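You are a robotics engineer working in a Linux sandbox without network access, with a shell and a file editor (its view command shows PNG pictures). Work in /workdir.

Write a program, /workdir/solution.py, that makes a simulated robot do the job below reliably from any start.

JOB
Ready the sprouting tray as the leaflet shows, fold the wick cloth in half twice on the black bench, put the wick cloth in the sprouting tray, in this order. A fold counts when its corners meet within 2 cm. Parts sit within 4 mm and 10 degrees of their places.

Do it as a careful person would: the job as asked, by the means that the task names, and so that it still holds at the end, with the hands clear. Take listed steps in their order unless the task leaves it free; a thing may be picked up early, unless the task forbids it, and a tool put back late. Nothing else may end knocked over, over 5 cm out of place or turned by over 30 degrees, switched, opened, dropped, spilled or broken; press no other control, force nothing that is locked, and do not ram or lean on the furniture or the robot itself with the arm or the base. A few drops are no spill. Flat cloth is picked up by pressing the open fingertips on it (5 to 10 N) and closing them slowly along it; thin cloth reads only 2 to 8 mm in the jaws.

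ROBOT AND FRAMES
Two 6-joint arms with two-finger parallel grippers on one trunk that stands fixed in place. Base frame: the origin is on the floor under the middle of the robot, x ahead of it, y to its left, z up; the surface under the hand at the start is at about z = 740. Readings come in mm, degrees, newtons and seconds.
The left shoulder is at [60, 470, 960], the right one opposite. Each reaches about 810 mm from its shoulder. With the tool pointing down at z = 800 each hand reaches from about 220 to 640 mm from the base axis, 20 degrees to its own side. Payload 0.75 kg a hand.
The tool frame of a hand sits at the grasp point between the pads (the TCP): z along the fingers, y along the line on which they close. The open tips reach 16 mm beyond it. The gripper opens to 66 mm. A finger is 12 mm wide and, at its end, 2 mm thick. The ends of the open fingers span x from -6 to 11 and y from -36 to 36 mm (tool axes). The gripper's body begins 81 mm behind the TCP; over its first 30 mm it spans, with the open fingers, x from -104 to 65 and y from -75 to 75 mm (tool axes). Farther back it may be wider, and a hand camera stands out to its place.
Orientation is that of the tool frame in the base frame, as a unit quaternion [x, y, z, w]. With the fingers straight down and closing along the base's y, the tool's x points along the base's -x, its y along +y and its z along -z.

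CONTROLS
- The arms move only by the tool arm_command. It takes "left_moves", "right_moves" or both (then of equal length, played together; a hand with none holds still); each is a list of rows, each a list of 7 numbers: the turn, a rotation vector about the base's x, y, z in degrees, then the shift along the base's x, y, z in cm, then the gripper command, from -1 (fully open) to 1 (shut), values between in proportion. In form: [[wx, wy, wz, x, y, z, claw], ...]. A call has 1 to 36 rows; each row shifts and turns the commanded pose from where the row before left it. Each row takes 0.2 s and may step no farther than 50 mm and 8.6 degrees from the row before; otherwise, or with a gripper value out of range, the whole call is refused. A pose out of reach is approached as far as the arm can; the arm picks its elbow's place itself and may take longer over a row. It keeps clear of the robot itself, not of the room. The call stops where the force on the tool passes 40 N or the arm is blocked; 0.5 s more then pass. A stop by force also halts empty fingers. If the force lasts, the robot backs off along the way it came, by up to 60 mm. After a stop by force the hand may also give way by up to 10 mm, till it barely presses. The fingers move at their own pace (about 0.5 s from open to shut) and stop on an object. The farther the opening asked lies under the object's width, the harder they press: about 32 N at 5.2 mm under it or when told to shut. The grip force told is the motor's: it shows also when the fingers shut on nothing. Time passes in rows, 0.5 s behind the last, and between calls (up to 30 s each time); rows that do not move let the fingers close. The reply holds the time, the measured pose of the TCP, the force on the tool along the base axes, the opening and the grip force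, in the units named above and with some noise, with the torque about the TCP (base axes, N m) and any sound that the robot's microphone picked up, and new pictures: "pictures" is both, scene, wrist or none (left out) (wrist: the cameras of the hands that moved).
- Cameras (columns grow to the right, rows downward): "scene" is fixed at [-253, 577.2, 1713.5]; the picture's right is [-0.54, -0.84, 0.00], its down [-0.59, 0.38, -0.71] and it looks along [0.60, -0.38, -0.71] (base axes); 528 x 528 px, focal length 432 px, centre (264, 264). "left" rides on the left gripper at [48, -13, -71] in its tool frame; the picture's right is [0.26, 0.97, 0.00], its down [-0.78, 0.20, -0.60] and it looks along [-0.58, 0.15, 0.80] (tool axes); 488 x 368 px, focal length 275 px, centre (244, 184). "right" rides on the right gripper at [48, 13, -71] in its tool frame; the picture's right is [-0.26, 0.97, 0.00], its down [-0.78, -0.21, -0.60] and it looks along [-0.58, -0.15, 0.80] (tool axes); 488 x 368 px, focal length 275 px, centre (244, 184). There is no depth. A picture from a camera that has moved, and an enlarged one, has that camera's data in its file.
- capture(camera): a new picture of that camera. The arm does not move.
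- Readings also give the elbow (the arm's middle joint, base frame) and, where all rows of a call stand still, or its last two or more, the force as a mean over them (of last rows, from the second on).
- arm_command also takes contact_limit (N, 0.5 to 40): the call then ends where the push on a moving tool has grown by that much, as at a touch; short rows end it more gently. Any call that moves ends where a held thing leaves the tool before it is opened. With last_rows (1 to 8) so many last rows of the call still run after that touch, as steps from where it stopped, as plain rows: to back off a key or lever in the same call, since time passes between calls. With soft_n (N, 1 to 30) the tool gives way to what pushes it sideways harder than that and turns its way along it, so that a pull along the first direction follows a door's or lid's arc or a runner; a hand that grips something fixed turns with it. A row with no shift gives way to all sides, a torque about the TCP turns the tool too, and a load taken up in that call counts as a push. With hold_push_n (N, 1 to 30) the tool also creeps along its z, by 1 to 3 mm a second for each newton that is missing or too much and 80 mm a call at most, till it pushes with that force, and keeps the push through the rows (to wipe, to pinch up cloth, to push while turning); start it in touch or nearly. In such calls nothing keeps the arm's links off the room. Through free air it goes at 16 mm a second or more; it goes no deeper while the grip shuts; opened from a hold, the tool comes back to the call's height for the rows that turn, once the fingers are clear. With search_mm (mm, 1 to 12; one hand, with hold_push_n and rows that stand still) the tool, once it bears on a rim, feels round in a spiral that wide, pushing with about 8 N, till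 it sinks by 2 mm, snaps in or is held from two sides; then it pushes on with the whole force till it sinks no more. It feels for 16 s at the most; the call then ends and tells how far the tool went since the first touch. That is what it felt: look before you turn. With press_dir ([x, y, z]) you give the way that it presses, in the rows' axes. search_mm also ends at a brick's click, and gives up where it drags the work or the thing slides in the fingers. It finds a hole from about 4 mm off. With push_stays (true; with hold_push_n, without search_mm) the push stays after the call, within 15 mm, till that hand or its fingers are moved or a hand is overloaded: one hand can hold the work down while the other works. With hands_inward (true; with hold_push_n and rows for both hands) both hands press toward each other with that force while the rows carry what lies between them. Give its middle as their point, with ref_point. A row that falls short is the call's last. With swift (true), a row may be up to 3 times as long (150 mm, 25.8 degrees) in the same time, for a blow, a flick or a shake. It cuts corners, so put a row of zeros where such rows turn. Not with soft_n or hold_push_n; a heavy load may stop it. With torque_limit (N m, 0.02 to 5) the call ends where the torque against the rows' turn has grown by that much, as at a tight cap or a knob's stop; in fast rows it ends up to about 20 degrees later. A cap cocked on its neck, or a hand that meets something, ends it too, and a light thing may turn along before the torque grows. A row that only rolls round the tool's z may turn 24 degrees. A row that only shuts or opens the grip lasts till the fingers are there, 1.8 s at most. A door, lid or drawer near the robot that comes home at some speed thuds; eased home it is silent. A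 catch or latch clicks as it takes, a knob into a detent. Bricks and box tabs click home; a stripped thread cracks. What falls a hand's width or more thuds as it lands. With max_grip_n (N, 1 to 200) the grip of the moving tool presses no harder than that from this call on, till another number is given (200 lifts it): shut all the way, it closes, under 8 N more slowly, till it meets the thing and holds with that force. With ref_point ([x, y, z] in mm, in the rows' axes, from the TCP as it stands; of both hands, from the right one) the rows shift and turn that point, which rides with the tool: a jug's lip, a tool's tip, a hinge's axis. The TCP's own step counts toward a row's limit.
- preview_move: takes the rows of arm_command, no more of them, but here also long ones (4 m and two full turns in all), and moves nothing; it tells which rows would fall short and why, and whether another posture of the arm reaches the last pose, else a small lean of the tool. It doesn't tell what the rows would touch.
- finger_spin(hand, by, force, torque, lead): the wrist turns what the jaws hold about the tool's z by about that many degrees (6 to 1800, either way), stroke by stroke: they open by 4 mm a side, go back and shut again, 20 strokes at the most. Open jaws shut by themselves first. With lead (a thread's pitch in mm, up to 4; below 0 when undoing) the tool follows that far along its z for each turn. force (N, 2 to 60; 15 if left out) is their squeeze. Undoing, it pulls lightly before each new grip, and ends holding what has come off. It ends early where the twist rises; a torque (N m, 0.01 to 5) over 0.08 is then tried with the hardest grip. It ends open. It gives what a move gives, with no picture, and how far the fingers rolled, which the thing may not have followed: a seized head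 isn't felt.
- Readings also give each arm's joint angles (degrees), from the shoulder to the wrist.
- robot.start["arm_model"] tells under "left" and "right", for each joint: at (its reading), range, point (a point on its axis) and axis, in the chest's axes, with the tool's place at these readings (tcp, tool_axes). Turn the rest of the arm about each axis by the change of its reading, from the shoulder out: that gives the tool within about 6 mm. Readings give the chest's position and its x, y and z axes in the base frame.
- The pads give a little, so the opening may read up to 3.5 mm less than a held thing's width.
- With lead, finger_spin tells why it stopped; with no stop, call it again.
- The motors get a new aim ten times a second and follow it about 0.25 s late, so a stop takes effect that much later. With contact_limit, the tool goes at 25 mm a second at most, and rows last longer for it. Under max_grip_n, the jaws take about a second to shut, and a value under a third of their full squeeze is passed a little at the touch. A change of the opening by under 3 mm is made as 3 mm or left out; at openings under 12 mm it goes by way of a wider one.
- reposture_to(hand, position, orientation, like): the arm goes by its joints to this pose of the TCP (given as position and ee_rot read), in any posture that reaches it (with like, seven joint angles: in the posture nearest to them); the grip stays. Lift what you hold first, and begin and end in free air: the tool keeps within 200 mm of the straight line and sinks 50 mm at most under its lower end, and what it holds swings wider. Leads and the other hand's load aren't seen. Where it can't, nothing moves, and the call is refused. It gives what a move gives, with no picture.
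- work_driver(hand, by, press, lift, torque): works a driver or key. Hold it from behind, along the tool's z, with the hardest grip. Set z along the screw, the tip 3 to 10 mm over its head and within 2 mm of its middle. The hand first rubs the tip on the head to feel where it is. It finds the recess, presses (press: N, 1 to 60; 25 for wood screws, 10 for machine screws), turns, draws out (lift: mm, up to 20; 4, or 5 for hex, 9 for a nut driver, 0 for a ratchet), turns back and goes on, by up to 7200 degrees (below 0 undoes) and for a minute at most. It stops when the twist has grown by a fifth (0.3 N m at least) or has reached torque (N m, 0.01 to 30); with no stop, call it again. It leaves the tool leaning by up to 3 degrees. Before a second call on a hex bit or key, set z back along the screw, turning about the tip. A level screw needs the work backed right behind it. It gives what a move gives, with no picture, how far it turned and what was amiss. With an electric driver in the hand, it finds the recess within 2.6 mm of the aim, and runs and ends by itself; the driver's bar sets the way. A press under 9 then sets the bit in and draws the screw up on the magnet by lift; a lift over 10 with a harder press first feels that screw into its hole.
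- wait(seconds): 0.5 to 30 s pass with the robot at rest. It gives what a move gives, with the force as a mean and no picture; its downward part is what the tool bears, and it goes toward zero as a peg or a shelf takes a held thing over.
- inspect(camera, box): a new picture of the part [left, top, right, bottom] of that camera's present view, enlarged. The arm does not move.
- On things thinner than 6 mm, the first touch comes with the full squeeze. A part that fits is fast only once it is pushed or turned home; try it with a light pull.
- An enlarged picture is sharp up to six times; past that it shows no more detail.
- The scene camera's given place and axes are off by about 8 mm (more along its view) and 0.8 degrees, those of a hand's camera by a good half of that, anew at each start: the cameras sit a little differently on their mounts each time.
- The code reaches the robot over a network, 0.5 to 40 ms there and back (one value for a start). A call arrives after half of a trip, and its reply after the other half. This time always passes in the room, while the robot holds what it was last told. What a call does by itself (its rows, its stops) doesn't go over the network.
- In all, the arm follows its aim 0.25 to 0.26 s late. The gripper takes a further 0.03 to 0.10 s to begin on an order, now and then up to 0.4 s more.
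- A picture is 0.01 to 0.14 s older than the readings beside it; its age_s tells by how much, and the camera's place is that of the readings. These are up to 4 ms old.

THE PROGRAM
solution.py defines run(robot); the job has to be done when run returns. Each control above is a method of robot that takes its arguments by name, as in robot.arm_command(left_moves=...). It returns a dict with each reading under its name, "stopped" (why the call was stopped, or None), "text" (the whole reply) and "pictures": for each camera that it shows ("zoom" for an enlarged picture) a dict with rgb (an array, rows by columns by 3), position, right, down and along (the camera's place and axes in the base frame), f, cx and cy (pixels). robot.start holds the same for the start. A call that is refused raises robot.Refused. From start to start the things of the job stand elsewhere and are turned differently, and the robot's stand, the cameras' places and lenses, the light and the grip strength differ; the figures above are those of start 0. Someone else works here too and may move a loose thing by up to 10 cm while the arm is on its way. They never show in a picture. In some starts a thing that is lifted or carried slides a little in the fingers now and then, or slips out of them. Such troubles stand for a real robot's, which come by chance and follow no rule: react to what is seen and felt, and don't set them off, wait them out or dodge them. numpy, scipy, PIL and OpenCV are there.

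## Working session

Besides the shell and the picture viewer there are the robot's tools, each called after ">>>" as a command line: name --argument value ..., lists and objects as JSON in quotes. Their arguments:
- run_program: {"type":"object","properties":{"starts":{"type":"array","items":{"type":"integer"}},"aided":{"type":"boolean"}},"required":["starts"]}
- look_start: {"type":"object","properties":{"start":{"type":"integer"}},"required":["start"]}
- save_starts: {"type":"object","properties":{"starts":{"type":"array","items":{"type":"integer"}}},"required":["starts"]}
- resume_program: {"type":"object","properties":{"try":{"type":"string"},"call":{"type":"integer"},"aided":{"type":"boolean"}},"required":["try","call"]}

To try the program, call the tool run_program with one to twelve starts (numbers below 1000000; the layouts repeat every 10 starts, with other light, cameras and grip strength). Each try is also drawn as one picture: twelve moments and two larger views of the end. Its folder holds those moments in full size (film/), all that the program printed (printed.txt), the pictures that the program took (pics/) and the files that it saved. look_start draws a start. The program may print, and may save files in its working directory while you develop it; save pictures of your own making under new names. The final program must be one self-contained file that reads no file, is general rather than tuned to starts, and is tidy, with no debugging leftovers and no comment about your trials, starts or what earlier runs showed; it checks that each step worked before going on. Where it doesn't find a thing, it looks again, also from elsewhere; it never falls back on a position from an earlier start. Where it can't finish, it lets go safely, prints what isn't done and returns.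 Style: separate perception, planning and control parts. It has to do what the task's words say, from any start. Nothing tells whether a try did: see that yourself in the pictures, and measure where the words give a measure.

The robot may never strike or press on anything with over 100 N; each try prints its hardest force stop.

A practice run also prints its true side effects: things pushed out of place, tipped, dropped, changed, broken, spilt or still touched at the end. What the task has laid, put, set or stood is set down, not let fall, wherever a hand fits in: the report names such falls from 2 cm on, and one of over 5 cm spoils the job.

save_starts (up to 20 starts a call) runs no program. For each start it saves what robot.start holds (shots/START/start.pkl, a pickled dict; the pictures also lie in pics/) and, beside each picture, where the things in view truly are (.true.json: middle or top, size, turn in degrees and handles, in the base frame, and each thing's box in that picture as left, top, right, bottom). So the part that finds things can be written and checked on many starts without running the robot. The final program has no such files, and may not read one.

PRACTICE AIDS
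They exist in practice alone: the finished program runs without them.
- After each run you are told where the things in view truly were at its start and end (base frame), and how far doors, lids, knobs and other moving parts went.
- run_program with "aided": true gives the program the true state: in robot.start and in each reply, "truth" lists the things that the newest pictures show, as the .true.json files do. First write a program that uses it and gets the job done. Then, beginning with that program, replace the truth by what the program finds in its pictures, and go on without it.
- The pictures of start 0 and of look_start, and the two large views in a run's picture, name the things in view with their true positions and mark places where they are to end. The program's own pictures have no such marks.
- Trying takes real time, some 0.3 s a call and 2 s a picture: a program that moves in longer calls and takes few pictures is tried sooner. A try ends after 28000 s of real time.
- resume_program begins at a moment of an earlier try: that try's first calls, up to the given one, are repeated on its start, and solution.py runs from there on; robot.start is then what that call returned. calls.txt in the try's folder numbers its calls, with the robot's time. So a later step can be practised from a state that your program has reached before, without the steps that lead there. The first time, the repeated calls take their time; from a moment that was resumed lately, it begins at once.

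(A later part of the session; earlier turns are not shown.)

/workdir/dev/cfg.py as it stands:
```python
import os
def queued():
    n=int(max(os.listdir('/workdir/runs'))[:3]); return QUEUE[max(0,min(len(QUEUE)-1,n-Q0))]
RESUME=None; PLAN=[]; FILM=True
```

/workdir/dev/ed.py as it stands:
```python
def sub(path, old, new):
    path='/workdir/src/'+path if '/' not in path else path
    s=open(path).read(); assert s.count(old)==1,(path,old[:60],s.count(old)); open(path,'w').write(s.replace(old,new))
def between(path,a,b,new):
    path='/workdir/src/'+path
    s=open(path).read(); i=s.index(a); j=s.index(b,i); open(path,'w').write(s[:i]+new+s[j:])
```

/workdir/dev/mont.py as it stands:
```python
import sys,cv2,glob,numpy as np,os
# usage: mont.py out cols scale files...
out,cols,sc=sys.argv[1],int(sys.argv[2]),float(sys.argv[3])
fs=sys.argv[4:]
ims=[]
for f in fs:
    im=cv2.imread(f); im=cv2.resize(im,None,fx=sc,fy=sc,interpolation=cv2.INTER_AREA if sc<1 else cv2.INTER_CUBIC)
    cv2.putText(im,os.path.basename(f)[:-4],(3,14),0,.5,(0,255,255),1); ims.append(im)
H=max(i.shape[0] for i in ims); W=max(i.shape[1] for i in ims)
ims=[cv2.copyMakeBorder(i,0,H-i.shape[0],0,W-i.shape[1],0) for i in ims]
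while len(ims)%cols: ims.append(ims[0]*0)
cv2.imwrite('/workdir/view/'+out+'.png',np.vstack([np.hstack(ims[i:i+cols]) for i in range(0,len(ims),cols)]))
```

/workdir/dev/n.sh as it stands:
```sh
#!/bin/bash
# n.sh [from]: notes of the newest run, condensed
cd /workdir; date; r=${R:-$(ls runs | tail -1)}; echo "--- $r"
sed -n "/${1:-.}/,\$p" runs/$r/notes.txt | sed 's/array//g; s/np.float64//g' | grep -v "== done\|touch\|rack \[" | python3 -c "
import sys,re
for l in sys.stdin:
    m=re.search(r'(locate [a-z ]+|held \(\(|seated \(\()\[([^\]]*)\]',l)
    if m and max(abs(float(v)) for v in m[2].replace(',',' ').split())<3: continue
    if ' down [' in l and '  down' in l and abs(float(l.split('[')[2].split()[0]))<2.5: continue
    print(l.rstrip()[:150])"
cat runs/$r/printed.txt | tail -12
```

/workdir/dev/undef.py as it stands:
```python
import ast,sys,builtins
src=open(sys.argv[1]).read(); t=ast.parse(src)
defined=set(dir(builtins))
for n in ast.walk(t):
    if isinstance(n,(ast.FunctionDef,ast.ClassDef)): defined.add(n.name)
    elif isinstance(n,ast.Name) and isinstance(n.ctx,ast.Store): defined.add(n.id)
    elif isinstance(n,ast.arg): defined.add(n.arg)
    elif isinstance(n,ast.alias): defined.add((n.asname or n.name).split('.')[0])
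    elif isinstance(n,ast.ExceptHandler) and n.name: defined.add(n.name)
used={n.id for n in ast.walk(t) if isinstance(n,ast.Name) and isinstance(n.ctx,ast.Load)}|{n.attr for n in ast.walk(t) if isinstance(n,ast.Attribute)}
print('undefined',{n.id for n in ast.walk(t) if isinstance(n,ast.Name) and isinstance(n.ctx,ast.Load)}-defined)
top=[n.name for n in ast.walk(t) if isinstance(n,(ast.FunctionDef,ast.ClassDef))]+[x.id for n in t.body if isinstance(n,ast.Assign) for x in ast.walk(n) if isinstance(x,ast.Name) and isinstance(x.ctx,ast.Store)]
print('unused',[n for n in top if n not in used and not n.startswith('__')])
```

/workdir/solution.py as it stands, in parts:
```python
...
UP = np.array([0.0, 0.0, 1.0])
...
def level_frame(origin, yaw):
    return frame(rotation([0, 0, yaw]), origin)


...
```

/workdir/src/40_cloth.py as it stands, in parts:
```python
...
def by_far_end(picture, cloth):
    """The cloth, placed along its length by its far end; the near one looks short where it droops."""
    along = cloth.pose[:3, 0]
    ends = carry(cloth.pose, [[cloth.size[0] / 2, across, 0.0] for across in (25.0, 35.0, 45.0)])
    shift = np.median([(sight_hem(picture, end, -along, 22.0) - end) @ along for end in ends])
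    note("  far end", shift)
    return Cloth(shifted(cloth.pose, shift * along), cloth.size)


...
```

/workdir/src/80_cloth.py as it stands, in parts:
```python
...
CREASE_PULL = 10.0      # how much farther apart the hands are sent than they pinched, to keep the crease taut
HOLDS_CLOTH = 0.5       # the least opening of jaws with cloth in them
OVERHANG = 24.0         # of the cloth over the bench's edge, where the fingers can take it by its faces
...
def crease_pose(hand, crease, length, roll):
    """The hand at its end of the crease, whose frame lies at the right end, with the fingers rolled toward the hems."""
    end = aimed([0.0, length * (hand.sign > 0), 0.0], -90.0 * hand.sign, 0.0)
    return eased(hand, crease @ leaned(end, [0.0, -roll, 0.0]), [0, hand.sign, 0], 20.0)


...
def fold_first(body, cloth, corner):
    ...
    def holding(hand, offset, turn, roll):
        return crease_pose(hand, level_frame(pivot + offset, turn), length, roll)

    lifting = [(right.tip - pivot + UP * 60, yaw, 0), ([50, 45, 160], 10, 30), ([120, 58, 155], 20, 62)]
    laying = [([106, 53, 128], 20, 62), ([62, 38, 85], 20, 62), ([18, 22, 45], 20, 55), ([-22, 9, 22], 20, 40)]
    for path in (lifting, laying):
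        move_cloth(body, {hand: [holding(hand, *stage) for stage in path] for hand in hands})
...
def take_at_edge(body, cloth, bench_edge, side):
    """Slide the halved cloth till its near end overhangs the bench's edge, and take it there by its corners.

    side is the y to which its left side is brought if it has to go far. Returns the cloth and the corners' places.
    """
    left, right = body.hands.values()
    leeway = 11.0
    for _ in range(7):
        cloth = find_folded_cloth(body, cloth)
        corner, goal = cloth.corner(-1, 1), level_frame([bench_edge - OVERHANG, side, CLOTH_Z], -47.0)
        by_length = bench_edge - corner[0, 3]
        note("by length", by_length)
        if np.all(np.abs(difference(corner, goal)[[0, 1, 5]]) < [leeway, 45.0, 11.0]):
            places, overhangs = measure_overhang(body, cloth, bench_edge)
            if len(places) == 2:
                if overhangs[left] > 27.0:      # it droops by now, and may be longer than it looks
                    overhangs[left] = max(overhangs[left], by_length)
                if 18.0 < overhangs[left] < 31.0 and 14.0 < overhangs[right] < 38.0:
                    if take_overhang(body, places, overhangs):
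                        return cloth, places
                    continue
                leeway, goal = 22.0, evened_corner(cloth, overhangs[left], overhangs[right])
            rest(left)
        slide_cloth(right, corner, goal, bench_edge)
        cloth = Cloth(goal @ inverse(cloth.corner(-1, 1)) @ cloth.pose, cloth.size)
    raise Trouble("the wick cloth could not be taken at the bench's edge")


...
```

View /workdir/view/a.png

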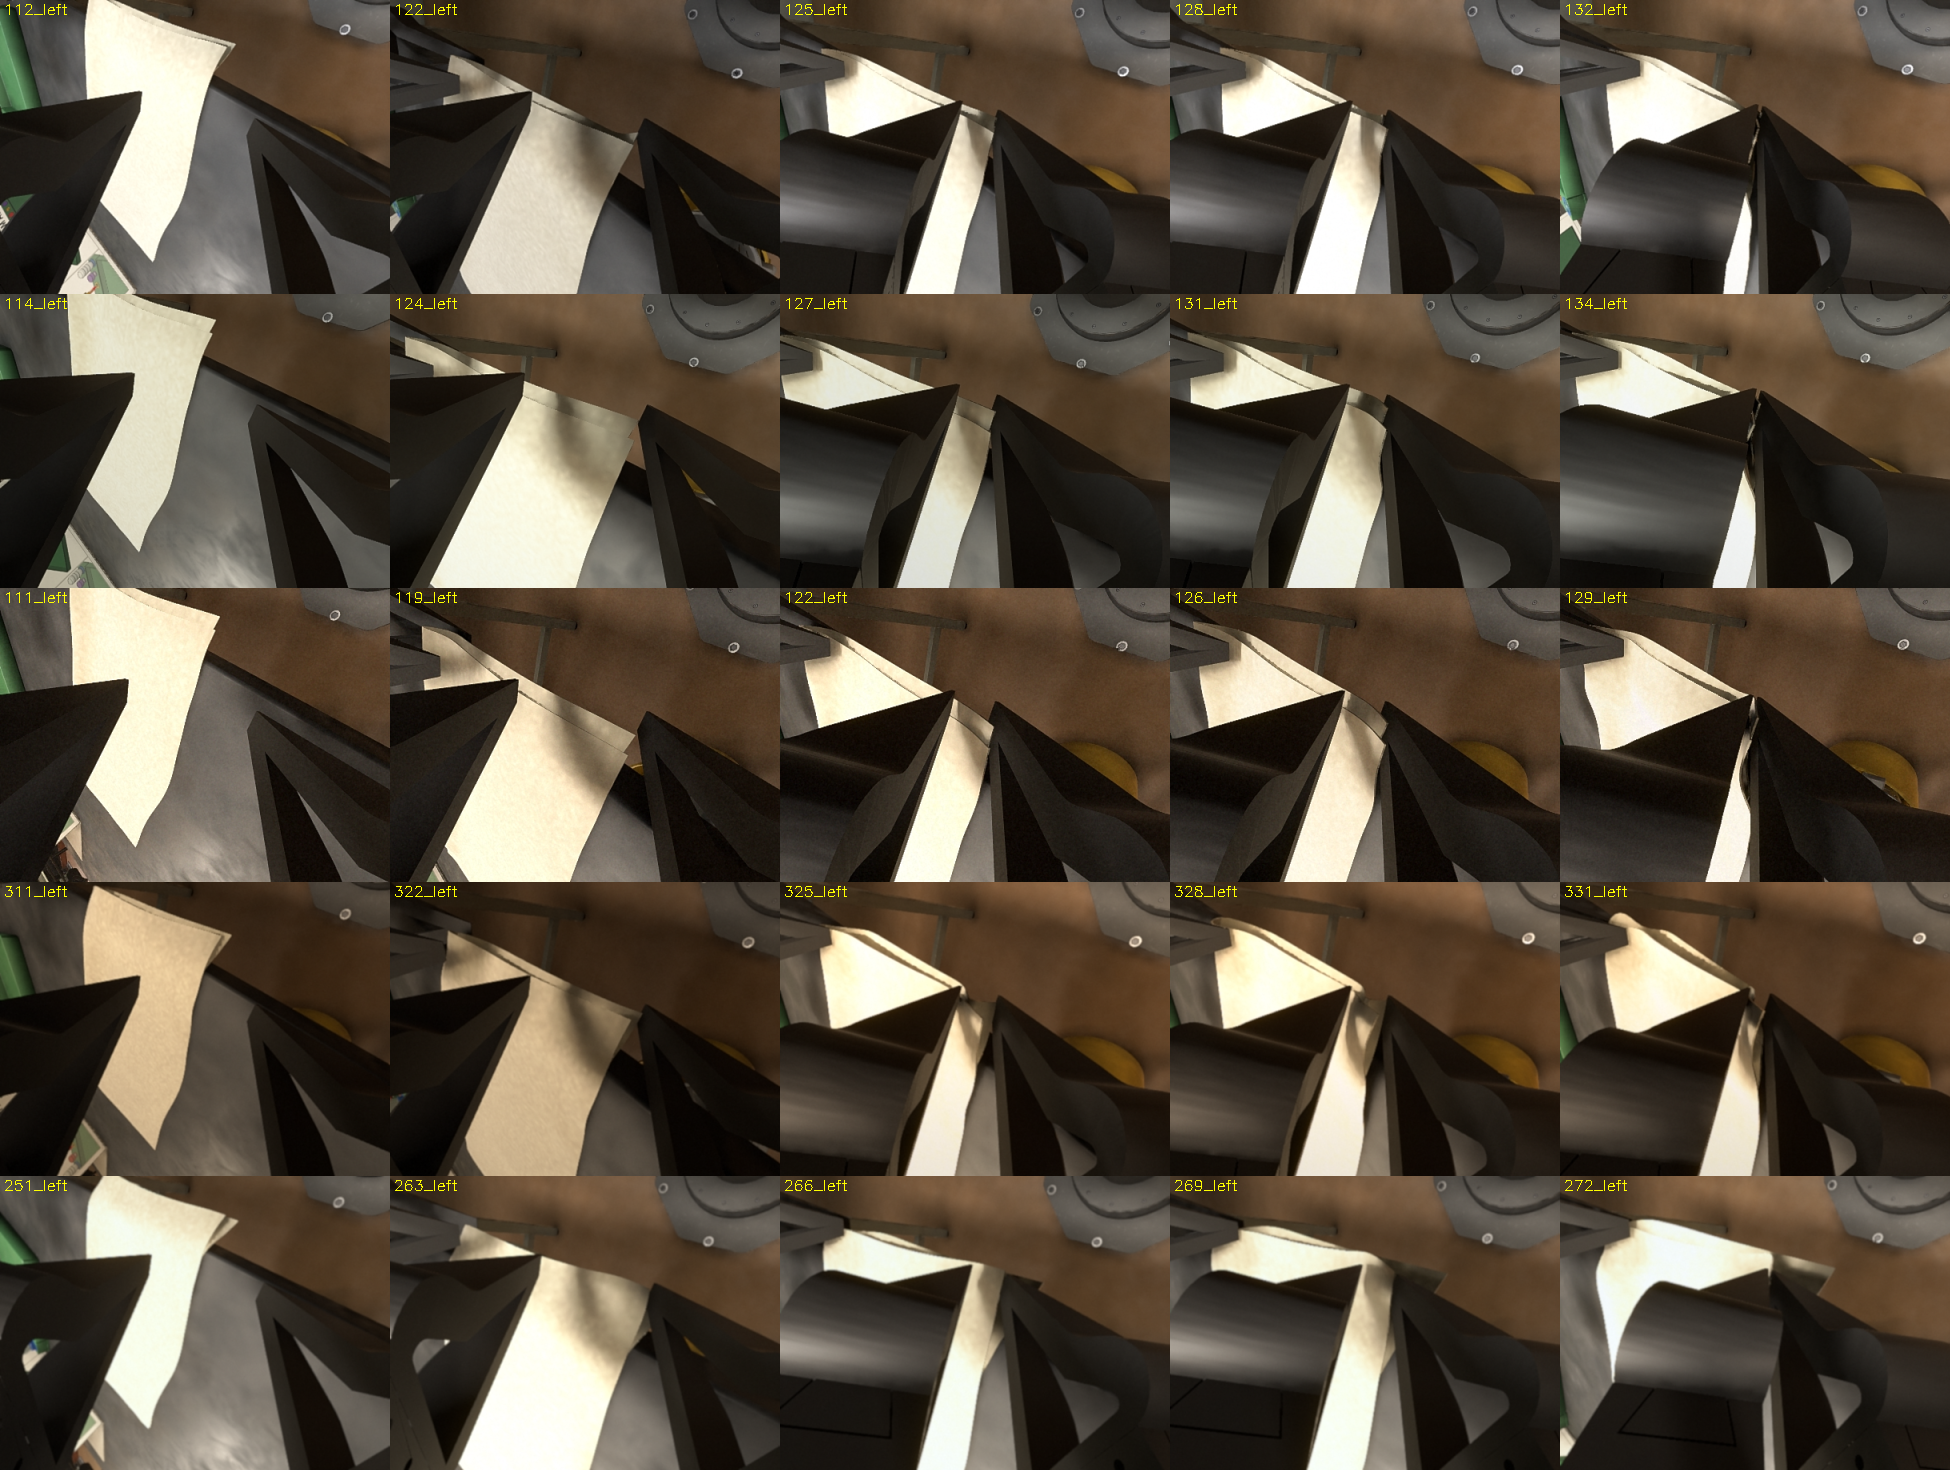

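```bash
cd /workdir && cat src/10_model.py | sed -n 1,137p; grep -n "def align_arms" -A22 src/70_parts.py
```

```text
# ============================================================================
# The robot's model: kinematics and the errors of its readings
# ============================================================================

FULL_OPENING = 66.0
FINGERTIP = np.array([3.0, 0.0, 15.5])      # middle of the fingers' end, tool frame
PAD = np.array([2.0, 0.0, 5.0])             # where the pads bear on a part


class ArmModel:
    """Tells where a hand and its camera truly are, given what the motors read."""

    JOINTS = [0, 1, 3, 4, 5, 6]
    OFFSET_SPREAD = np.array([0.7, 2.0, 2.0, 2.5, 3.0, 2.5])
    BEND_SPREAD = np.array([1.0, 1.0])
    MOUNT_TURN_SPREAD = 0.3

    def __init__(self, start, side):
        data = start["arm_model"][side]
        chest = np.array(start["chest position"], float)
        self.home = np.array(data["at"], float)[self.JOINTS]
        self.limits = np.array(data["range"], float)[self.JOINTS]
        self.points = np.array(data["point"], float)[self.JOINTS] + chest
        self.axes = unit(np.array(data["axis"], float)[self.JOINTS])
        axes = Rotation.from_matrix(np.array(data["tool_axes"]).T).as_matrix()
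        self.tool = frame(axes, data["tcp"] + chest)
        self.shoulder = self.points[1]
        self.hand_length = np.linalg.norm(self.tool[:3, 3] - self.points[4])
        upper = self.points[2] - self.shoulder
        self.upper_length = np.linalg.norm(upper)
        self.fore_length = np.linalg.norm(self.points[4] - self.points[2])
        self.least_rise = np.radians(90.0 - angle_between(upper, UP) - (self.limits[1, 1] - self.home[1]))
        self.errors = np.zeros(8)
        self.rise = 0.0         # what a touch has shown the hand to be higher still, in the posture at hand
        self.mount = np.eye(4)

    def forward(self, joints, with_jacobian=False):
        pose, axes, points = np.eye(4), [], []
        for axis, point, angle in zip(self.axes, self.points, joints - self.home):
            axes.append(pose[:3, :3] @ axis)
            points.append(carry(pose, point))
            turn = rotation(axis * angle)
            pose = pose @ frame(turn, point - turn @ point)
        pose = pose @ self.tool
        if not with_jacobian:
            return pose
        linear = np.radians(np.cross(axes, pose[:3, 3] - points))
        return pose, np.vstack([linear.T, np.transpose(axes)])

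    def solve(self, pose, joints):
        """The joint angles for a pose, in the posture nearest to the given one."""
        weights = np.array([1.0, 1.0, 1.0, 3.0, 3.0, 3.0])
        joints = np.array(joints, float)
        for _ in range(60):
            now, jacobian = self.forward(joints, True)
            miss = difference(pose, now) * weights
            if np.abs(miss).max() < 0.01:
                break
            jacobian = jacobian * weights[:, None]
            step = np.linalg.solve(jacobian.T @ jacobian + 0.01 * np.eye(6), jacobian.T @ miss)
            joints += step * min(1.0, 12.0 / np.abs(step).max())
        return joints

    def refined(self, joints, pose):
        """Joint angles that agree best with their own rounded readings and with the tool's."""
        now, jacobian = self.forward(joints, True)
        weights = np.array([0.5, 0.5, 0.5, 0.7, 0.7, 0.7])
        jacobian = jacobian * weights[:, None]
        return joints + np.linalg.solve(jacobian.T @ jacobian + np.eye(6), jacobian.T @ (difference(pose, now) * weights))

    def joint_errors(self, joints, errors):
        """Fixed offsets, and the bend of shoulder and elbow under their weight."""
        upper = np.sin(np.radians(joints[1] + 11.0))
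        fore = np.sin(np.radians(joints[1] + joints[2]))
        bend = np.zeros(6)
        bend[1] = errors[6] * (0.6 * upper + 0.4 * fore)
        bend[2] = errors[7] * fore
        return errors[:6] + bend

    def true_pose(self, joints, errors=None):
        errors = self.errors if errors is None else errors
        return shifted(self.forward(joints + self.joint_errors(joints, errors)), UP * self.rise)

    def reading_for(self, pose, joints):
        """The joint readings at which the tool truly has this pose."""
        true = self.solve(shifted(pose, -UP * self.rise), joints + self.joint_errors(joints, self.errors))
        for _ in range(2):
            joints = true - self.joint_errors(joints, self.errors)
        return joints

    def winding(self, joints):
        """Roughly the tool's azimuth, counted on past half a turn."""
        return self.axes[0, 2] * (joints[0] - joints[5] - joints[3] * np.cos(np.radians(joints[4])))

    def spare_reach(self, pose):
        """How much farther the arm could stretch with the tool in this pose."""
        wrist = pose[:3, 3] - self.hand_length * pose[:3, 2] - self.shoulder
        out = np.hypot(*wrist[:2])
        rise = max(np.arctan2(wrist[2], out), self.least_rise)
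        return self.fore_length - np.hypot(out - self.upper_length * np.cos(rise),
                                           wrist[2] - self.upper_length * np.sin(rise))

    def swivel(self, angle):
        """Take the whole arm to stand turned by this much more. Returns the change to what it has seen so far."""
        self.errors[0] += angle * self.axes[0, 2]
        return turned(np.eye(4), UP * angle, self.points[0])

    def calibrate(self, sightings):
        """Fit the errors to sightings of one thing that stands still on the bench.

        Returns the thing's pose and the worst remaining misfit, in standard deviations, or None if it is too bad.
        """
        play = np.diag(np.array([0.8, 0.8, 0.8, 0.2, 0.2, 0.2]) ** 2)
        whiten = [np.linalg.cholesky(np.linalg.inv(s.covariance + play)).T for s in sightings]
        seen = [inverse(s.picture.camera) @ s.pose for s in sightings]
        last = sightings[-1].pose
        spread = np.r_[self.OFFSET_SPREAD, self.BEND_SPREAD, [self.MOUNT_TURN_SPREAD] * 3]

        def turned_mount(x):
            return frame(rotation(x[8:11]), FINGERTIP) @ frame(None, -FINGERTIP) @ self.mount

        def thing(x):
            return level_frame([last[0, 3] + x[11], last[1, 3] + x[12], BENCH_Z], yaw_of(last) + x[13])

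        def misfit(x):
            mount, place = turned_mount(x), thing(x)
            parts = [w @ difference(self.true_pose(s.picture.joints, x[:8]) @ mount @ relative, place)
                     for s, relative, w in zip(sightings, seen, whiten)]
            return np.concatenate(parts + [x[:11] / spread])

        best = least_squares(misfit, np.r_[self.errors, np.zeros(6)], loss="soft_l1", f_scale=2.0)
        if len(sightings) < 4 or np.abs(best.fun).max() > 7.0:
            return last, None
        self.errors, self.mount = best.x[:8], turned_mount(best.x)
        return thing(best.x), float(np.abs(best.fun).max())


63:def align_arms(body, place, mismatches):
64-    """Swivel both arms' models till they agree on a place, which the left hand twice saw off by a mismatch.
65-
66-    Mismatches that differ mean that the thing was moved in between. Returns the change to what each hand has seen.
67-    """
68-    if np.linalg.norm(mismatches[0] - mismatches[1]) < 10.0:
69-        mismatch = np.mean(mismatches, 0)
70-    else:
71-        mismatch = min(mismatches, key=np.linalg.norm)
72-    hands = list(body.hands.values())
73-    levers = np.array([hand.sign * np.cross(UP, place - hand.model.shoulder)[:2] for hand in hands]).T
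74-    angles = np.degrees(np.linalg.solve(levers, -mismatch[:2])) * (np.linalg.norm(mismatch) < 50.0)
75-    note("aligned", *mismatches, angles)
76-    return [hand.model.swivel(angle) for hand, angle in zip(hands, angles)]
77-
78-
79-def locate(holder, picture, others=()):
80-    """Note the holder's pose by a picture. Returns how far it is from where it was believed; inf if not seen."""
81-    sighting = sight_holder(picture, holder, others=others)
82-    if sighting is None:
83-        note("  locate", holder.name, "failed")
84-        return np.inf
85-    step = difference(sighting.pose, holder.pose)
```

```bash
cd /workdir && for r in 093_start8 094_start16 095_start9 096_start0 099_start1 100_start1; do echo "=== $r"; ls runs/$r/ck*; sed -n '/swung/,/closed/p' runs/$r/notes.txt | sed 's/array//g; s/np.float64//g' | grep -v "text\|touch\|lean" | cut -c1-150 | head -14; done
```

```text
=== 093_start8
runs/093_start8/ck_fetch.pkl
runs/093_start8/ck_first.pkl
runs/093_start8/ck_park.pkl
runs/093_start8/ck_put.pkl
runs/093_start8/ck_second.pkl
runs/093_start8/ck_survey.pkl
[80 132s] swung [532.1 -95.7 747.4] [300.4 -26.  741.3] [295.  -31.  744.5] [-4.6 11.6 12.2]
[81 132s]    TRUE [[237,43,723],[535,38,741],[540,37,741],[240,41,731]] top 760 open 0.52 spread 303
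[84 135s]    TRUE [[237,43,723],[535,38,741],[540,38,741],[240,41,731]] top 756 open 0.52 spread 303
[84 135s] == done first 
[84 135s] == second
[86 142s] folded [390.2 -32.8 741.5] -2.32 1.00
[86 142s]   far end -0.97
[86 142s] by length 28.67
[91 151s]   overhang left [236.   46.1 741.5] 267.00 [285.   41.9 741.5] 31.00
[92 151s]   overhang right [ 243.7 -108.5  741.5] 266.50 [284.5 -98.6 741.5] 22.82
[101 156s]    TRUE [[236,38,723],[535,39,741],[540,38,741],[240,41,730]] top 756 open 0.52 spread 304
[102 156s] at [-10.7   1.   -1.2] [-7.7 -1.2 -2.2]
[104 158s]    TRUE [[232,38,739],[535,38,741],[540,38,741],[238,40,742]] top 756 open 0.52 spread 308
[105 158s] half [-9.9 10.7 -0.1] [-5.4 -9.7 -0.2]
=== 094_start16
runs/094_start16/ck_fetch.pkl
runs/094_start16/ck_first.pkl
runs/094_start16/ck_park.pkl
runs/094_start16/ck_put.pkl
runs/094_start16/ck_second.pkl
runs/094_start16/ck_survey.pkl
[81 131s] swung [525.8 -80.3 748. ] [299.8   3.1 744.2] [294.6  -2.5 744.5] [-2.2  9.4 13. ]
[82 131s]    TRUE [[238,70,734],[539,48,741],[546,49,742],[246,72,737]] top 762 open 0.52 spread 309
[85 134s]    TRUE [[238,70,733],[539,48,741],[546,49,742],[246,72,736]] top 756 open 0.53 spread 309
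[85 134s] == done first 
[85 134s] == second
[87 141s] folded [388.8  -8.9 741.5] -5.64 1.00
[87 141s]   far end -0.25
[87 141s] by length 20.53
[92 150s]   overhang left [239.3  73.3 741.5] 267.50 [285.5  70.3 741.5] 28.20
[93 150s]   overhang right [243.2 -73.  741.5] 269.50 [287.5 -68.2 741.5] 26.31
[103 155s] at [-9.3  1.3 -1.7] [-2.1 -1.3 -0.7]
[105 156s]    TRUE [[237,69,742],[539,48,741],[546,49,742],[245,71,744]] top 759 open 0.52 spread 310
[106 156s] half [-9.3 10.9 -2.3] [ -0.7 -10.6   1.2]
[108 158s]    TRUE [[241,63,745],[539,48,741],[546,49,742],[247,67,750]] top 756 open 0.52 spread 305
=== 095_start9
runs/095_start9/ck_fetch.pkl
runs/095_start9/ck_first.pkl
runs/095_start9/ck_park.pkl
runs/095_start9/ck_put.pkl
runs/095_start9/ck_second.pkl
runs/095_start9/ck_survey.pkl
[79 132s] swung [521.1 -88.1 749.7] [303.8  -7.4 743.9] [295.6 -15.  744.5] [-3.5 10.5 13. ]
[80 132s]    TRUE [[240,64,737],[541,43,741],[547,44,742],[247,65,739]] top 763 open 0.51 spread 308
[83 135s]    TRUE [[239,62,735],[540,45,741],[547,47,742],[246,64,738]] top 755 open 0.53 spread 308
[83 135s] == done first 
[83 135s] == second
[85 142s] folded [392.  -18.2 741.5] -5.00 1.00
[85 142s]   far end -2.17
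[85 142s] by length 21.20
[90 151s]   overhang left [238.5  61.1 741.5] 266.00 [284.   59.6 741.5] 27.54
[91 151s]   overhang right [243.1 -81.7 741.5] 266.00 [284.  -76.7 741.5] 22.93
[99 157s] at [-8.8  0.1 -2.1] [-4.8 -1.5 -2.2]
[101 158s]    TRUE [[238,61,745],[540,45,741],[547,47,742],[246,63,747]] top 758 open 0.53 spread 309
[102 158s] half [-8.9  8.  -1.1] [ -4.3 -11.1  -1.1]
[104 160s]    TRUE [[241,58,746],[540,45,741],[547,47,742],[247,61,749]] top 757 open 0.52 spread 306
=== 096_start0
runs/096_start0/ck_feeder1.pkl
runs/096_start0/ck_feeder2.pkl
runs/096_start0/ck_fetch.pkl
runs/096_start0/ck_first.pkl
runs/096_start0/ck_park.pkl
runs/096_start0/ck_purple.pkl
runs/096_start0/ck_red.pkl
runs/096_start0/ck_stake.pkl
runs/096_start0/ck_survey.pkl
[195 284s] swung [531.6 -79.1 748.8] [305.    3.2 742.3] [298.1  -3.6 744.5] [-2.8  8.5 10.2]
[196 284s]    TRUE [[246,72,738],[548,51,741],[552,49,741],[250,68,740]] top 763 open 0.50 spread 307
[199 286s]    TRUE [[245,71,738],[547,50,741],[551,49,741],[250,67,740]] top 755 open 0.51 spread 307
[199 286s] == done first 
[199 286s] == second
[201 294s] folded [390.6  -1.6 741.5] -5.32 1.00
[201 294s]   far end -2.25
[201 294s] by length 24.77
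[206 302s]   overhang left [248.6  74.5 741.5] 269.00 [287.   69.2 741.5] 20.40
[207 302s]   overhang right [244.7 -79.  741.5] 254.50 [272.5 -72.5 741.5] 9.81
[211 312s] pressed [-0.1  2.7 -3.5  0.3  0.3 -0.1] [0.9 1.8 7.7]
[212 313s] slid [ 1.  -3.5 -3.1 -0.5  0.1 -0.6] [0.9 1.2 2.3]
[216 318s]    TRUE [[242,65,738],[545,52,741],[549,51,741],[247,61,740]] top 756 open 0.52 spread 307
[216 318s] folded [383.8  -9.4 741.5] -3.64 1.00
=== 099_start1
runs/099_start1/ck_first.pkl
runs/099_start1/ck_park.pkl
[226 319s] swung [ 525.6 -101.7  748.1] [301.7 -17.8 743.6] [292.6 -25.7 744.5] [-3. 11. 12.]
[227 319s]    TRUE [[246,53,739],[548,37,741],[552,37,742],[250,50,740]] top 762 open 0.52 spread 306
[230 322s]    TRUE [[245,53,739],[548,38,741],[552,38,742],[250,50,740]] top 756 open 0.53 spread 307
[230 322s] == done first 
[230 322s] == second
[232 329s] folded [389.3 -29.2 741.5] -5.32 1.00
[232 329s]   far end -0.25
[232 329s] by length 18.51
[237 338s]   overhang left [239.7  51.2 741.5] 260.50 [278.5  47.2 741.5] 20.78
[238 338s]   overhang right [250.7 -97.5 741.5] 260.00 [278.  -91.6 741.5] 9.34
=== 100_start1
runs/100_start1/ck_put.pkl
runs/100_start1/ck_return.pkl
runs/100_start1/ck_second.pkl
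```

```bash
cd /workdir && for r in 093_start8 094_start16 095_start9 096_start0 099_start1 101_start2; do echo "=== $r"; sed -n '/== first/,/swung/p' runs/$r/notes.txt | sed 's/array//g; s/np.float64//g' | grep -v "text\|touch\|lean\|corner\|in place\| down" | cut -c1-150 | tail -11; done
```

```text
=== 093_start8
[60 88s] bench edge 271.00
[63 92s] cloth [485.6 -59.3 741.5] 1.00 1.00
[63 92s]   hem [478.7  91.6 741.5]
[63 92s]   hem [ 485.5 -212.3  741.5]
[71 109s] pinched (([ 0.5,  0.5, -2.3]), 2.4) (([-1.,  1., -2.]), 4.6)
[72 115s] moved [ 2.1 -2.9 -0.9  0.9  0.  -1.3] [ 1.4  2.1 -9.9 -0.4  0.6  1. ]
[73 115s]    TRUE [[546,260,759],[653,-23,751],[665,-25,762],[562,259,772]] top 902 open 0.13 spread 309
[74 119s] moved [ 1.4 -1.5  3.7  0.2 -0.8 -0.8] [-2.9  0.8 -4.3 -0.1  0.5  0.9]
[75 119s]    TRUE [[525,252,741],[630,-31,741],[630,-37,741],[525,247,742]] top 777 open 0.51 spread 307
[79 126s] pressed [-0.8  0.3 -3.4 -0.1  0.2  0.3] [ 2.9 -2.8 11.9]
[80 132s] swung [532.1 -95.7 747.4] [300.4 -26.  741.3] [295.  -31.  744.5] [-4.6 11.6 12.2]
=== 094_start16
[61 90s] cloth [485.6 -10.1 741.5] 2.00 1.00
[64 92s] cloth [485.6 -10.1 741.5] 2.00 1.00
[64 92s]   hem [476.8 141.7 741.5]
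[64 92s]   hem [ 489.7 -160.1  741.5]
[72 108s] pinched (([ 0.6, -0.5, -0.9]), 4.0) (([ 1. , -1.5, -2.2]), 1.9)
[73 114s] moved [ 2.1 -3.1  0.3  1.   0.4 -1.2] [-0.2  3.1 -9.2 -0.9  0.3  0.9]
[74 114s]    TRUE [[551,274,763],[649,-12,752],[667,-14,764],[558,267,775]] top 904 open 0.13 spread 310
[75 118s] moved [ 0.6 -1.8  5.6  0.2 -0.5 -0.9] [-4.   1.3 -2.7 -0.4  0.2  0.7]
[76 118s]    TRUE [[518,263,741],[622,-21,741],[625,-28,742],[522,257,741]] top 779 open 0.51 spread 310
[80 126s] pressed [-2.2  0.4 -2.8 -0.3  0.3  0.1] [ 1.3 -1.1 10.4]
[81 131s] swung [525.8 -80.3 748. ] [299.8   3.1 744.2] [294.6  -2.5 744.5] [-2.2  9.4 13. ]
=== 095_start9
[59 86s] bench edge 268.00
[62 90s] cloth [482.8 -62.1 741.5] 1.00 1.00
[62 90s]   hem [475.3  87.5 741.5]
[62 90s]   hem [ 485.5 -210.7  741.5]
[70 109s] pinched (([ 0.2, -3.1, -0.7]), 5.5) (([ 1.2, -0.7, -1.1]), 1.8)
[71 115s] moved [ 3.6 -2.6  2.1  1.  -0.  -1.1] [ 0.8  3.8 -9.1 -0.2  0.7  0.7]
[72 115s]    TRUE [[538,262,761],[650,-19,752],[665,-22,762],[552,258,775]] top 904 open 0.13 spread 311
[73 119s] moved [ 3.2 -1.3  6.1  0.6 -0.7 -0.9] [-1.8  0.8 -2.3 -0.   0.1  0.7]
[74 119s]    TRUE [[516,252,741],[620,-33,741],[625,-38,742],[520,246,741]] top 778 open 0.52 spread 310
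[78 126s] pressed [-2.1  0.5 -2.  -0.1  0.2 -0. ] [-1.6  0.5  9.9]
[79 132s] swung [521.1 -88.1 749.7] [303.8  -7.4 743.9] [295.6 -15.  744.5] [-3.5 10.5 13. ]
=== 096_start0
[175 244s] bench edge 270.50
[178 248s] cloth [485.6 -52.8 741.5] -4.43 0.89
[178 248s]   hem [491.9  97.5 741.5]
[178 248s]   hem [ 454.5 -201.1  741.5]
[186 260s] pinched (([-2.8,  1.2, -2. ]), 1.8) (([-0.8, -3. , -2.4]), 1.8)
[187 266s] moved [ 1.5 -4.9  2.2  0.9 -0.3 -1.3] [-1.7  8.  -7.3  0.1  0.4  1.6]
[188 266s]    TRUE [[549,273,764],[669,-4,752],[677,-7,764],[566,272,778]] top 906 open 0.14 spread 308
[189 270s] moved [ 0.  -4.8  6.9  0.4 -1.  -1.1] [-5.   7.3 -4.   0.5  0.4  1.3]
[190 270s]    TRUE [[519,267,741],[639,-11,741],[639,-15,741],[516,261,742]] top 781 open 0.50 spread 306
[194 278s] pressed [-2.6  0.7 -3.1 -0.3  0.2  0. ] [-2.1  1.3 10.7]
[195 284s] swung [531.6 -79.1 748.8] [305.    3.2 742.3] [298.1  -3.6 744.5] [-2.8  8.5 10.2]
=== 099_start1
[203 275s] bench edge 265.00
[206 279s] cloth [473.5 -68.6 741.5] 2.00 0.96
[206 279s]   hem [467.3  81.7 741.5]
[206 279s]   hem [ 474.7 -218.4  741.5]
[217 297s] pinched (([ 1.6,  1.4, -1.1]), 4.1) (([-0.3, -0.7, -2.8]), 3.4)
[218 303s] moved [ 3.  -1.9  3.1  1.2  0.  -1.4] [ 1.3  3.3 -9.2 -0.4  0.7  1. ]
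[219 303s]    TRUE [[550,262,765],[652,-23,752],[665,-25,763],[567,260,776]] top 906 open 0.13 spread 309
[220 307s] moved [ 1.6 -1.8  5.9  0.6 -0.8 -1.3] [-1.3  2.7 -2.3  0.3  0.1  0.8]
[221 307s]    TRUE [[522,248,741],[630,-34,741],[631,-39,741],[520,242,742]] top 779 open 0.50 spread 307
[225 314s] pressed [-0.9  1.2 -2.8 -0.2 -0.1 -0.1] [ 3.  -2.2 12.6]
[226 319s] swung [ 525.6 -101.7  748.1] [301.7 -17.8 743.6] [292.6 -25.7 744.5] [-3. 11. 12.]
=== 101_start2
[187 253s] bench edge 270.50
[190 257s] cloth [485.6 -62.1 741.5] 2.00 1.00
[190 257s]   hem [476.1  87.3 741.5]
[190 257s]   hem [ 487.7 -215.4  741.5]
[197 268s] pinched (([-0.9, -0. , -2.2]), 1.8) (([-0.1,  0.2, -0.8]), 2.0)
[198 274s] moved [ 2.6 -3.   0.5  0.8  0.  -1.4] [ -0.1   3.7 -11.9  -0.9   0.8   1. ]
[199 274s]    TRUE [[551,259,763],[648,-28,748],[663,-28,760],[570,258,778]] top 905 open 0.14 spread 308
[200 278s] moved [ 1.3 -2.1  6.3  0.4 -0.7 -1. ] [-3.2  3.9 -3.7  0.   0.3  1. ]
[201 278s]    TRUE [[521,247,741],[628,-37,741],[626,-42,741],[517,240,742]] top 781 open 0.50 spread 307
[205 286s] pressed [-1.9  0.9 -3.5 -0.1  0.4  0.3] [-4.2  2.8  9.2]
[206 291s] swung [535.9 -99.3 749.9] [299.  -20.3 740.7] [297.9 -29.6 744.5] [-1.6 11.7  9.6]
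```

```bash
cd /workdir/dev && cp ../src/80_cloth.py old_80_cloth_v9.py && python3 - <<'E'
from ed import *
sub('80_cloth.py','''        return crease_pose(hand, level_frame(pivot + offset, turn), length, roll)

    lifting = [(right.tip - pivot + UP * 60, yaw, 0), ([50, 45, 160], 10, 30), ([120, 58, 155], 20, 62)]
    laying = [([106, 53, 128], 20, 62), ([62, 38, 85], 20, 62), ([18, 22, 45], 20, 55), ([-22, 9, 22], 20, 40)]
''','''        return crease_pose(hand, level_frame(pivot + offset - UP * CREASE_SAG * hand.sign, turn), length, roll)

    lifting = [(right.tip - pivot + UP * 60, yaw, 0), ([50, 40, 160], 10, 30), ([123, 50, 155], 20, 62)]
    laying = [([106, 53, 128], 20, 62), ([62, 38, 85], 20, 62), ([18, 22, 45], 20, 55), ([-22, 9, 22], 20, 40)]
''')
sub('80_cloth.py','''HOLDS_CLOTH = 0.5''','''CREASE_SAG = 5.0        # by which that pull lifts the left hand and lowers the right one
HOLDS_CLOTH = 0.5''')
sub('80_cloth.py','if overhangs[left] > 27.0: ','if overhangs[left] > 22.0: ')
sub('80_cloth.py','if 18.0 < overhangs[left] < 31.0 and 14.0 <','if 17.0 < overhangs[left] < 31.0 and 14.0 <')
sub('40_cloth.py','for across in (25.0, 35.0, 45.0)','for across in (42.0, 48.0, 54.0)')
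E
sed -i '$d' cfg.py; echo "RESUME=('101_start2','park'); PLAN=['first','second','put']; FILM=True" >> cfg.py; cd ..; dev/build.sh dev/debug.py dev/cfg.py; python3 dev/undef.py solution.py
```

```text
undefined {'QUEUE', 'Q0'}
unused ['run', 'truth', 'run', 'queued', 'queued']
```

>>> resume_program --try "101_start2" --call 185 --aided true

```text
start 2: the program ran to its end; ended at 382 s after 89 calls; force stops 0; side effects: none; picture: runs/102_start2/film.png
truly, at the start (base frame, mm): sprouting tray middle [506.0, -405.0, 753.0], turned -101.0 degrees; drip feeder middle [607.0, 220.0, 789.0], turned -91.0 degrees; dial thermometer middle [415.0, 224.0, 769.0], turned -91.0 degrees; name stake middle [511.0, 222.0, 774.0], turned -91.0 degrees; moisture meter middle [463.0, 223.0, 769.0], turned -91.0 degrees; drip feeder middle [559.0, 221.0, 789.0], turned -91.0 degrees; wick cloth middle [486.0, -56.0, 740.0], its own corners [[325.0, 97.0, 741.0], [333.0, -206.0, 741.0], [637.0, -203.0, 741.0], [629.0, 99.0, 741.0]], 100% lying open; black bench top [615.0, -95.0, 740.0], turned -90.0 degrees; sprouting tray top [485.0, -401.0, 744.0], turned -101.0 degrees; leaflet middle [778.0, -296.0, 873.0], turned -90.0 degrees; socket block middle [511.0, 222.0, 753.0], turned -91.0 degrees
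truly, at the end (base frame, mm): sprouting tray middle [516.0, -405.0, 753.0], turned -101.0 degrees; drip feeder middle [642.0, -335.0, 789.0], turned -101.0 degrees; dial thermometer middle [633.0, -380.0, 769.0], turned -100.0 degrees; name stake middle [625.0, -425.0, 774.0], turned -100.0 degrees; moisture meter middle [616.0, -470.0, 769.0], turned -102.0 degrees; drip feeder middle [608.0, -515.0, 789.0], turned -101.0 degrees; wick cloth middle [492.0, -399.0, 748.0], its own corners [[451.0, -305.0, 748.0], [444.0, -318.0, 745.0], [443.0, -315.0, 746.0], [458.0, -302.0, 747.0]], 26% lying open; black bench top [615.0, -95.0, 740.0], turned -90.0 degrees; sprouting tray top [495.0, -401.0, 744.0], turned -101.0 degrees; socket block middle [522.0, 314.0, 753.0], turned -88.0 degrees; leaflet middle [778.0, -296.0, 873.0], turned -90.0 degrees
```

```bash
cd /workdir && dev/n.sh '== first' | grep -v "text:"
```

```text
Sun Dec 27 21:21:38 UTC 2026
--- 102_start2
[185 0s] == first
[187 253s]    TRUE [[322,90,741],[334,-209,741],[638,-203,741],[623,99,741]] top 743 open 1.00 spread 431
[187 253s] bench edge 270.50
[190 257s] cloth [485.6 -62.1 741.5] 2.00 1.00
[190 257s]   corner [324.3  81.8 741.5] [325.   86.8 741.5]
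[190 257s]   corner [627.8  97.7 741.5] [626.3 100.  741.5]
[190 257s]   hem [475.9  87.4 741.5]
[190 257s]   corner [ 339.  -222.1  741.5] [ 335.5 -210.6  741.5]
[190 257s]   corner [ 642.8 -211.5  741.5] [ 640.  -208.7  741.5]
[190 257s]   hem [ 487.8 -215.4  741.5]
[193 260s] in place 1.00
[196 264s] down [-0.8  0.8 -2. ] [0.9 0.1 1. ]
[198 272s] pinched (([-1.3, -2.3, -2.4]), 3.2) (([ 0.3,  0.3, -0.9]), 3.5)
[199 279s] moved [ 3.5 -2.3  0.6  0.7  0.3 -1.1] [ 0.8  1.1 -9.5 -0.7  1.   0.6]
[200 279s]    TRUE [[546,239,758],[660,-41,756],[665,-47,767],[565,238,770]] top 902 open 0.14 spread 310
[201 282s] moved [ 2.4 -1.9  6.1  0.2 -0.4 -0.8] [-1.8  0.3 -5.3 -0.5  0.4  0.3]
[202 282s]    TRUE [[523,241,741],[626,-44,741],[628,-48,742],[523,235,742]] top 776 open 0.51 spread 307
[206 290s] pressed [-2.3  2.3 -3.9  0.1  0.3  0.1] [-1.  -0.4  9.3]
[207 296s] swung [ 533.  -101.   748.3] [298.1 -22.6 740.6] [297.9 -29.8 744.5] [-2.3 11.2 11.5]
[208 296s]    TRUE [[239,55,724],[537,35,741],[542,36,742],[242,53,733]] top 760 open 0.52 spread 304
[211 299s]    TRUE [[241,55,722],[537,35,741],[542,36,742],[242,53,733]] top 755 open 0.53 spread 302
[211 299s] == second
[213 306s] folded [393.9 -26.4 741.5] -6.32 1.00
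[213 306s]   far end -3.64
[213 306s] by length 21.30
[218 315s]   overhang left [245.1  55.9 741.5] 269.00 [287.   52.7 741.5] 23.95
[219 315s]   overhang right [ 242.3 -102.7  741.5] 267.00 [285.  -92.  741.5] 24.74
[223 315s]   lean 42.00 -6.00
[226 315s]   lean 42.00 -3.00
[229 321s]    TRUE [[240,43,722],[537,35,741],[542,36,742],[240,51,739]] top 755 open 0.53 spread 302
[230 321s] at [-10.9  -0.3  -0.6] [-8.2 -3.  -1.3]
[232 322s]    TRUE [[235,44,741],[536,35,741],[542,36,742],[241,51,748]] top 755 open 0.52 spread 307
[233 322s] half [-9.8  8.5 -0.8] [ -7.7 -12.8   0. ]
[235 324s]    TRUE [[235,42,751],[536,35,741],[541,36,742],[242,47,756]] top 758 open 0.52 spread 306
[236 324s] in [-5.4  2.   2.2] [-2.6 -5.4 -0.8]
[238 329s]    TRUE [[235,37,754],[536,35,741],[540,37,742],[243,42,762]] top 762 open 0.51 spread 305
[239 329s] closed (([251.3,  27.7, 746.4]), 1.8) (([252.6, -74.4, 742.7]), 8.5)
[241 341s] moved [-3.7 -0.3 -9.9  2.5  1.2 -0.7] [-3.3  2.5 -5.4 -2.4  0.7  0.8]
[242 341s]    TRUE [[484,-2,848],[524,39,741],[528,41,742],[478,10,851]] top 854 open 0.26 spread 62
[242 341s]   corner [543.2  19.7 741.5] None
[243 341s]   corner [ 540.4 -125.1  741.5] [ 554.6 -113.2  741.5]
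[244 343s] moved [ -4.7  -0.4 -10.5   2.7   1.3  -0.7] [-3.6  0.8 -6.1 -2.3  1.4  0.4]
[245 343s]    TRUE [[536,-5,764],[523,40,741],[528,42,742],[527,6,767]] top 771 open 0.25 spread 48
[246 343s] landed (([528.2,  -6.5, 751.9]), ([533.3,  -6.5, 763. ])) (([550.7, -82. , 756.3]), ([554.7, -82.4, 763. ]))
[248 345s]    TRUE [[539,-11,765],[523,40,741],[528,42,742],[537,5,767]] top 778 open 0.25 spread 54
[249 345s] opened [529.6  -7.7 752.9] [550.9 -81.6 755.3]
[251 347s]    TRUE [[543,26,759],[520,49,741],[524,52,742],[541,37,765]] top 769 open 0.27 spread 33
[252 347s] backed [524.   19.  763.2] [ 547.  -108.9  768.1]
[254 349s]    TRUE [[545,30,750],[520,49,741],[524,52,742],[548,42,741]] top 768 open 0.27 spread 31
[254 349s] == put
[256 355s] folded [487.6 -38.7 741.5] 14.45 0.96
[257 355s] new green 0.00
[257 355s] laid [-78.3 357.3] 25.65
[259 359s] in place 0.83
[259 359s]   fold [413.9 -70.1 741.5]
[261 363s] down [ 0.1 -0.4  0.8]
[263 366s] pinched (([ 1.1, -3.2, -0.9]), 2.5)
[264 366s]    TRUE [[531,23,747],[509,38,741],[513,40,742],[535,31,741]] top 765 open 0.26 spread 27
[264 366s] held [414.9 -73.2 742.6]
[265 373s] moved [-1.2  1.3 -2.3  0.5  2.2  0.1]
[266 373s]    TRUE [[472,-123,745],[457,-140,741],[457,-134,742],[472,-117,741]] top 813 open 0.22 spread 27
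[266 373s] gate [ 531.3 -242.3  799.4]
[267 373s] new green 0.00
[268 377s] moved [-0.4  2.7  4.5  0.8 -0.1  0.1]
[272 382s]    TRUE [[451,-305,748],[444,-318,745],[443,-315,746],[458,-302,747]] top 769 open 0.26 spread 21
[272 382s] folded [ 496.7 -399.1  741.5] 73.07 1.00
[273 382s] new green 0.00
[273 382s] laid [0.7 5.6] 84.27
```

```bash
cd /workdir && ls runs/102_start2/pics | grep png | tr '\n' ' '
```

```text
216_zoom.png 218_left.png 221_left.png 222_right.png 224_left.png 225_right.png 233_zoom.png 235_zoom.png 242_zoom.png 245_zoom.png 248_right.png 253_left.png 254_right.png 264_left.png 265_right.png 267_left.png 268_right.png 271_left.png 272_right.png 274_left.png 275_right.png 279_left.png 280_right.png 282_left.png 283_right.png 285_left.png 286_right.png 288_left.png 289_right.png 291_zoom.png 293_right.png 294_scene.png 296_right.png 301_right.png 303_right.png 304_scene.png 309_right.png 310_scene.png 311_zoom.png 
```

```bash
cd /workdir && R=runs/102_start2/pics; python3 dev/mont.py a 4 1.0 $R/{233_zoom,235_zoom,242_zoom,245_zoom,254_right,265_right,268_right,272_right,275_right,280_right,283_right,293_right}.png
```

```text
(no output)
```

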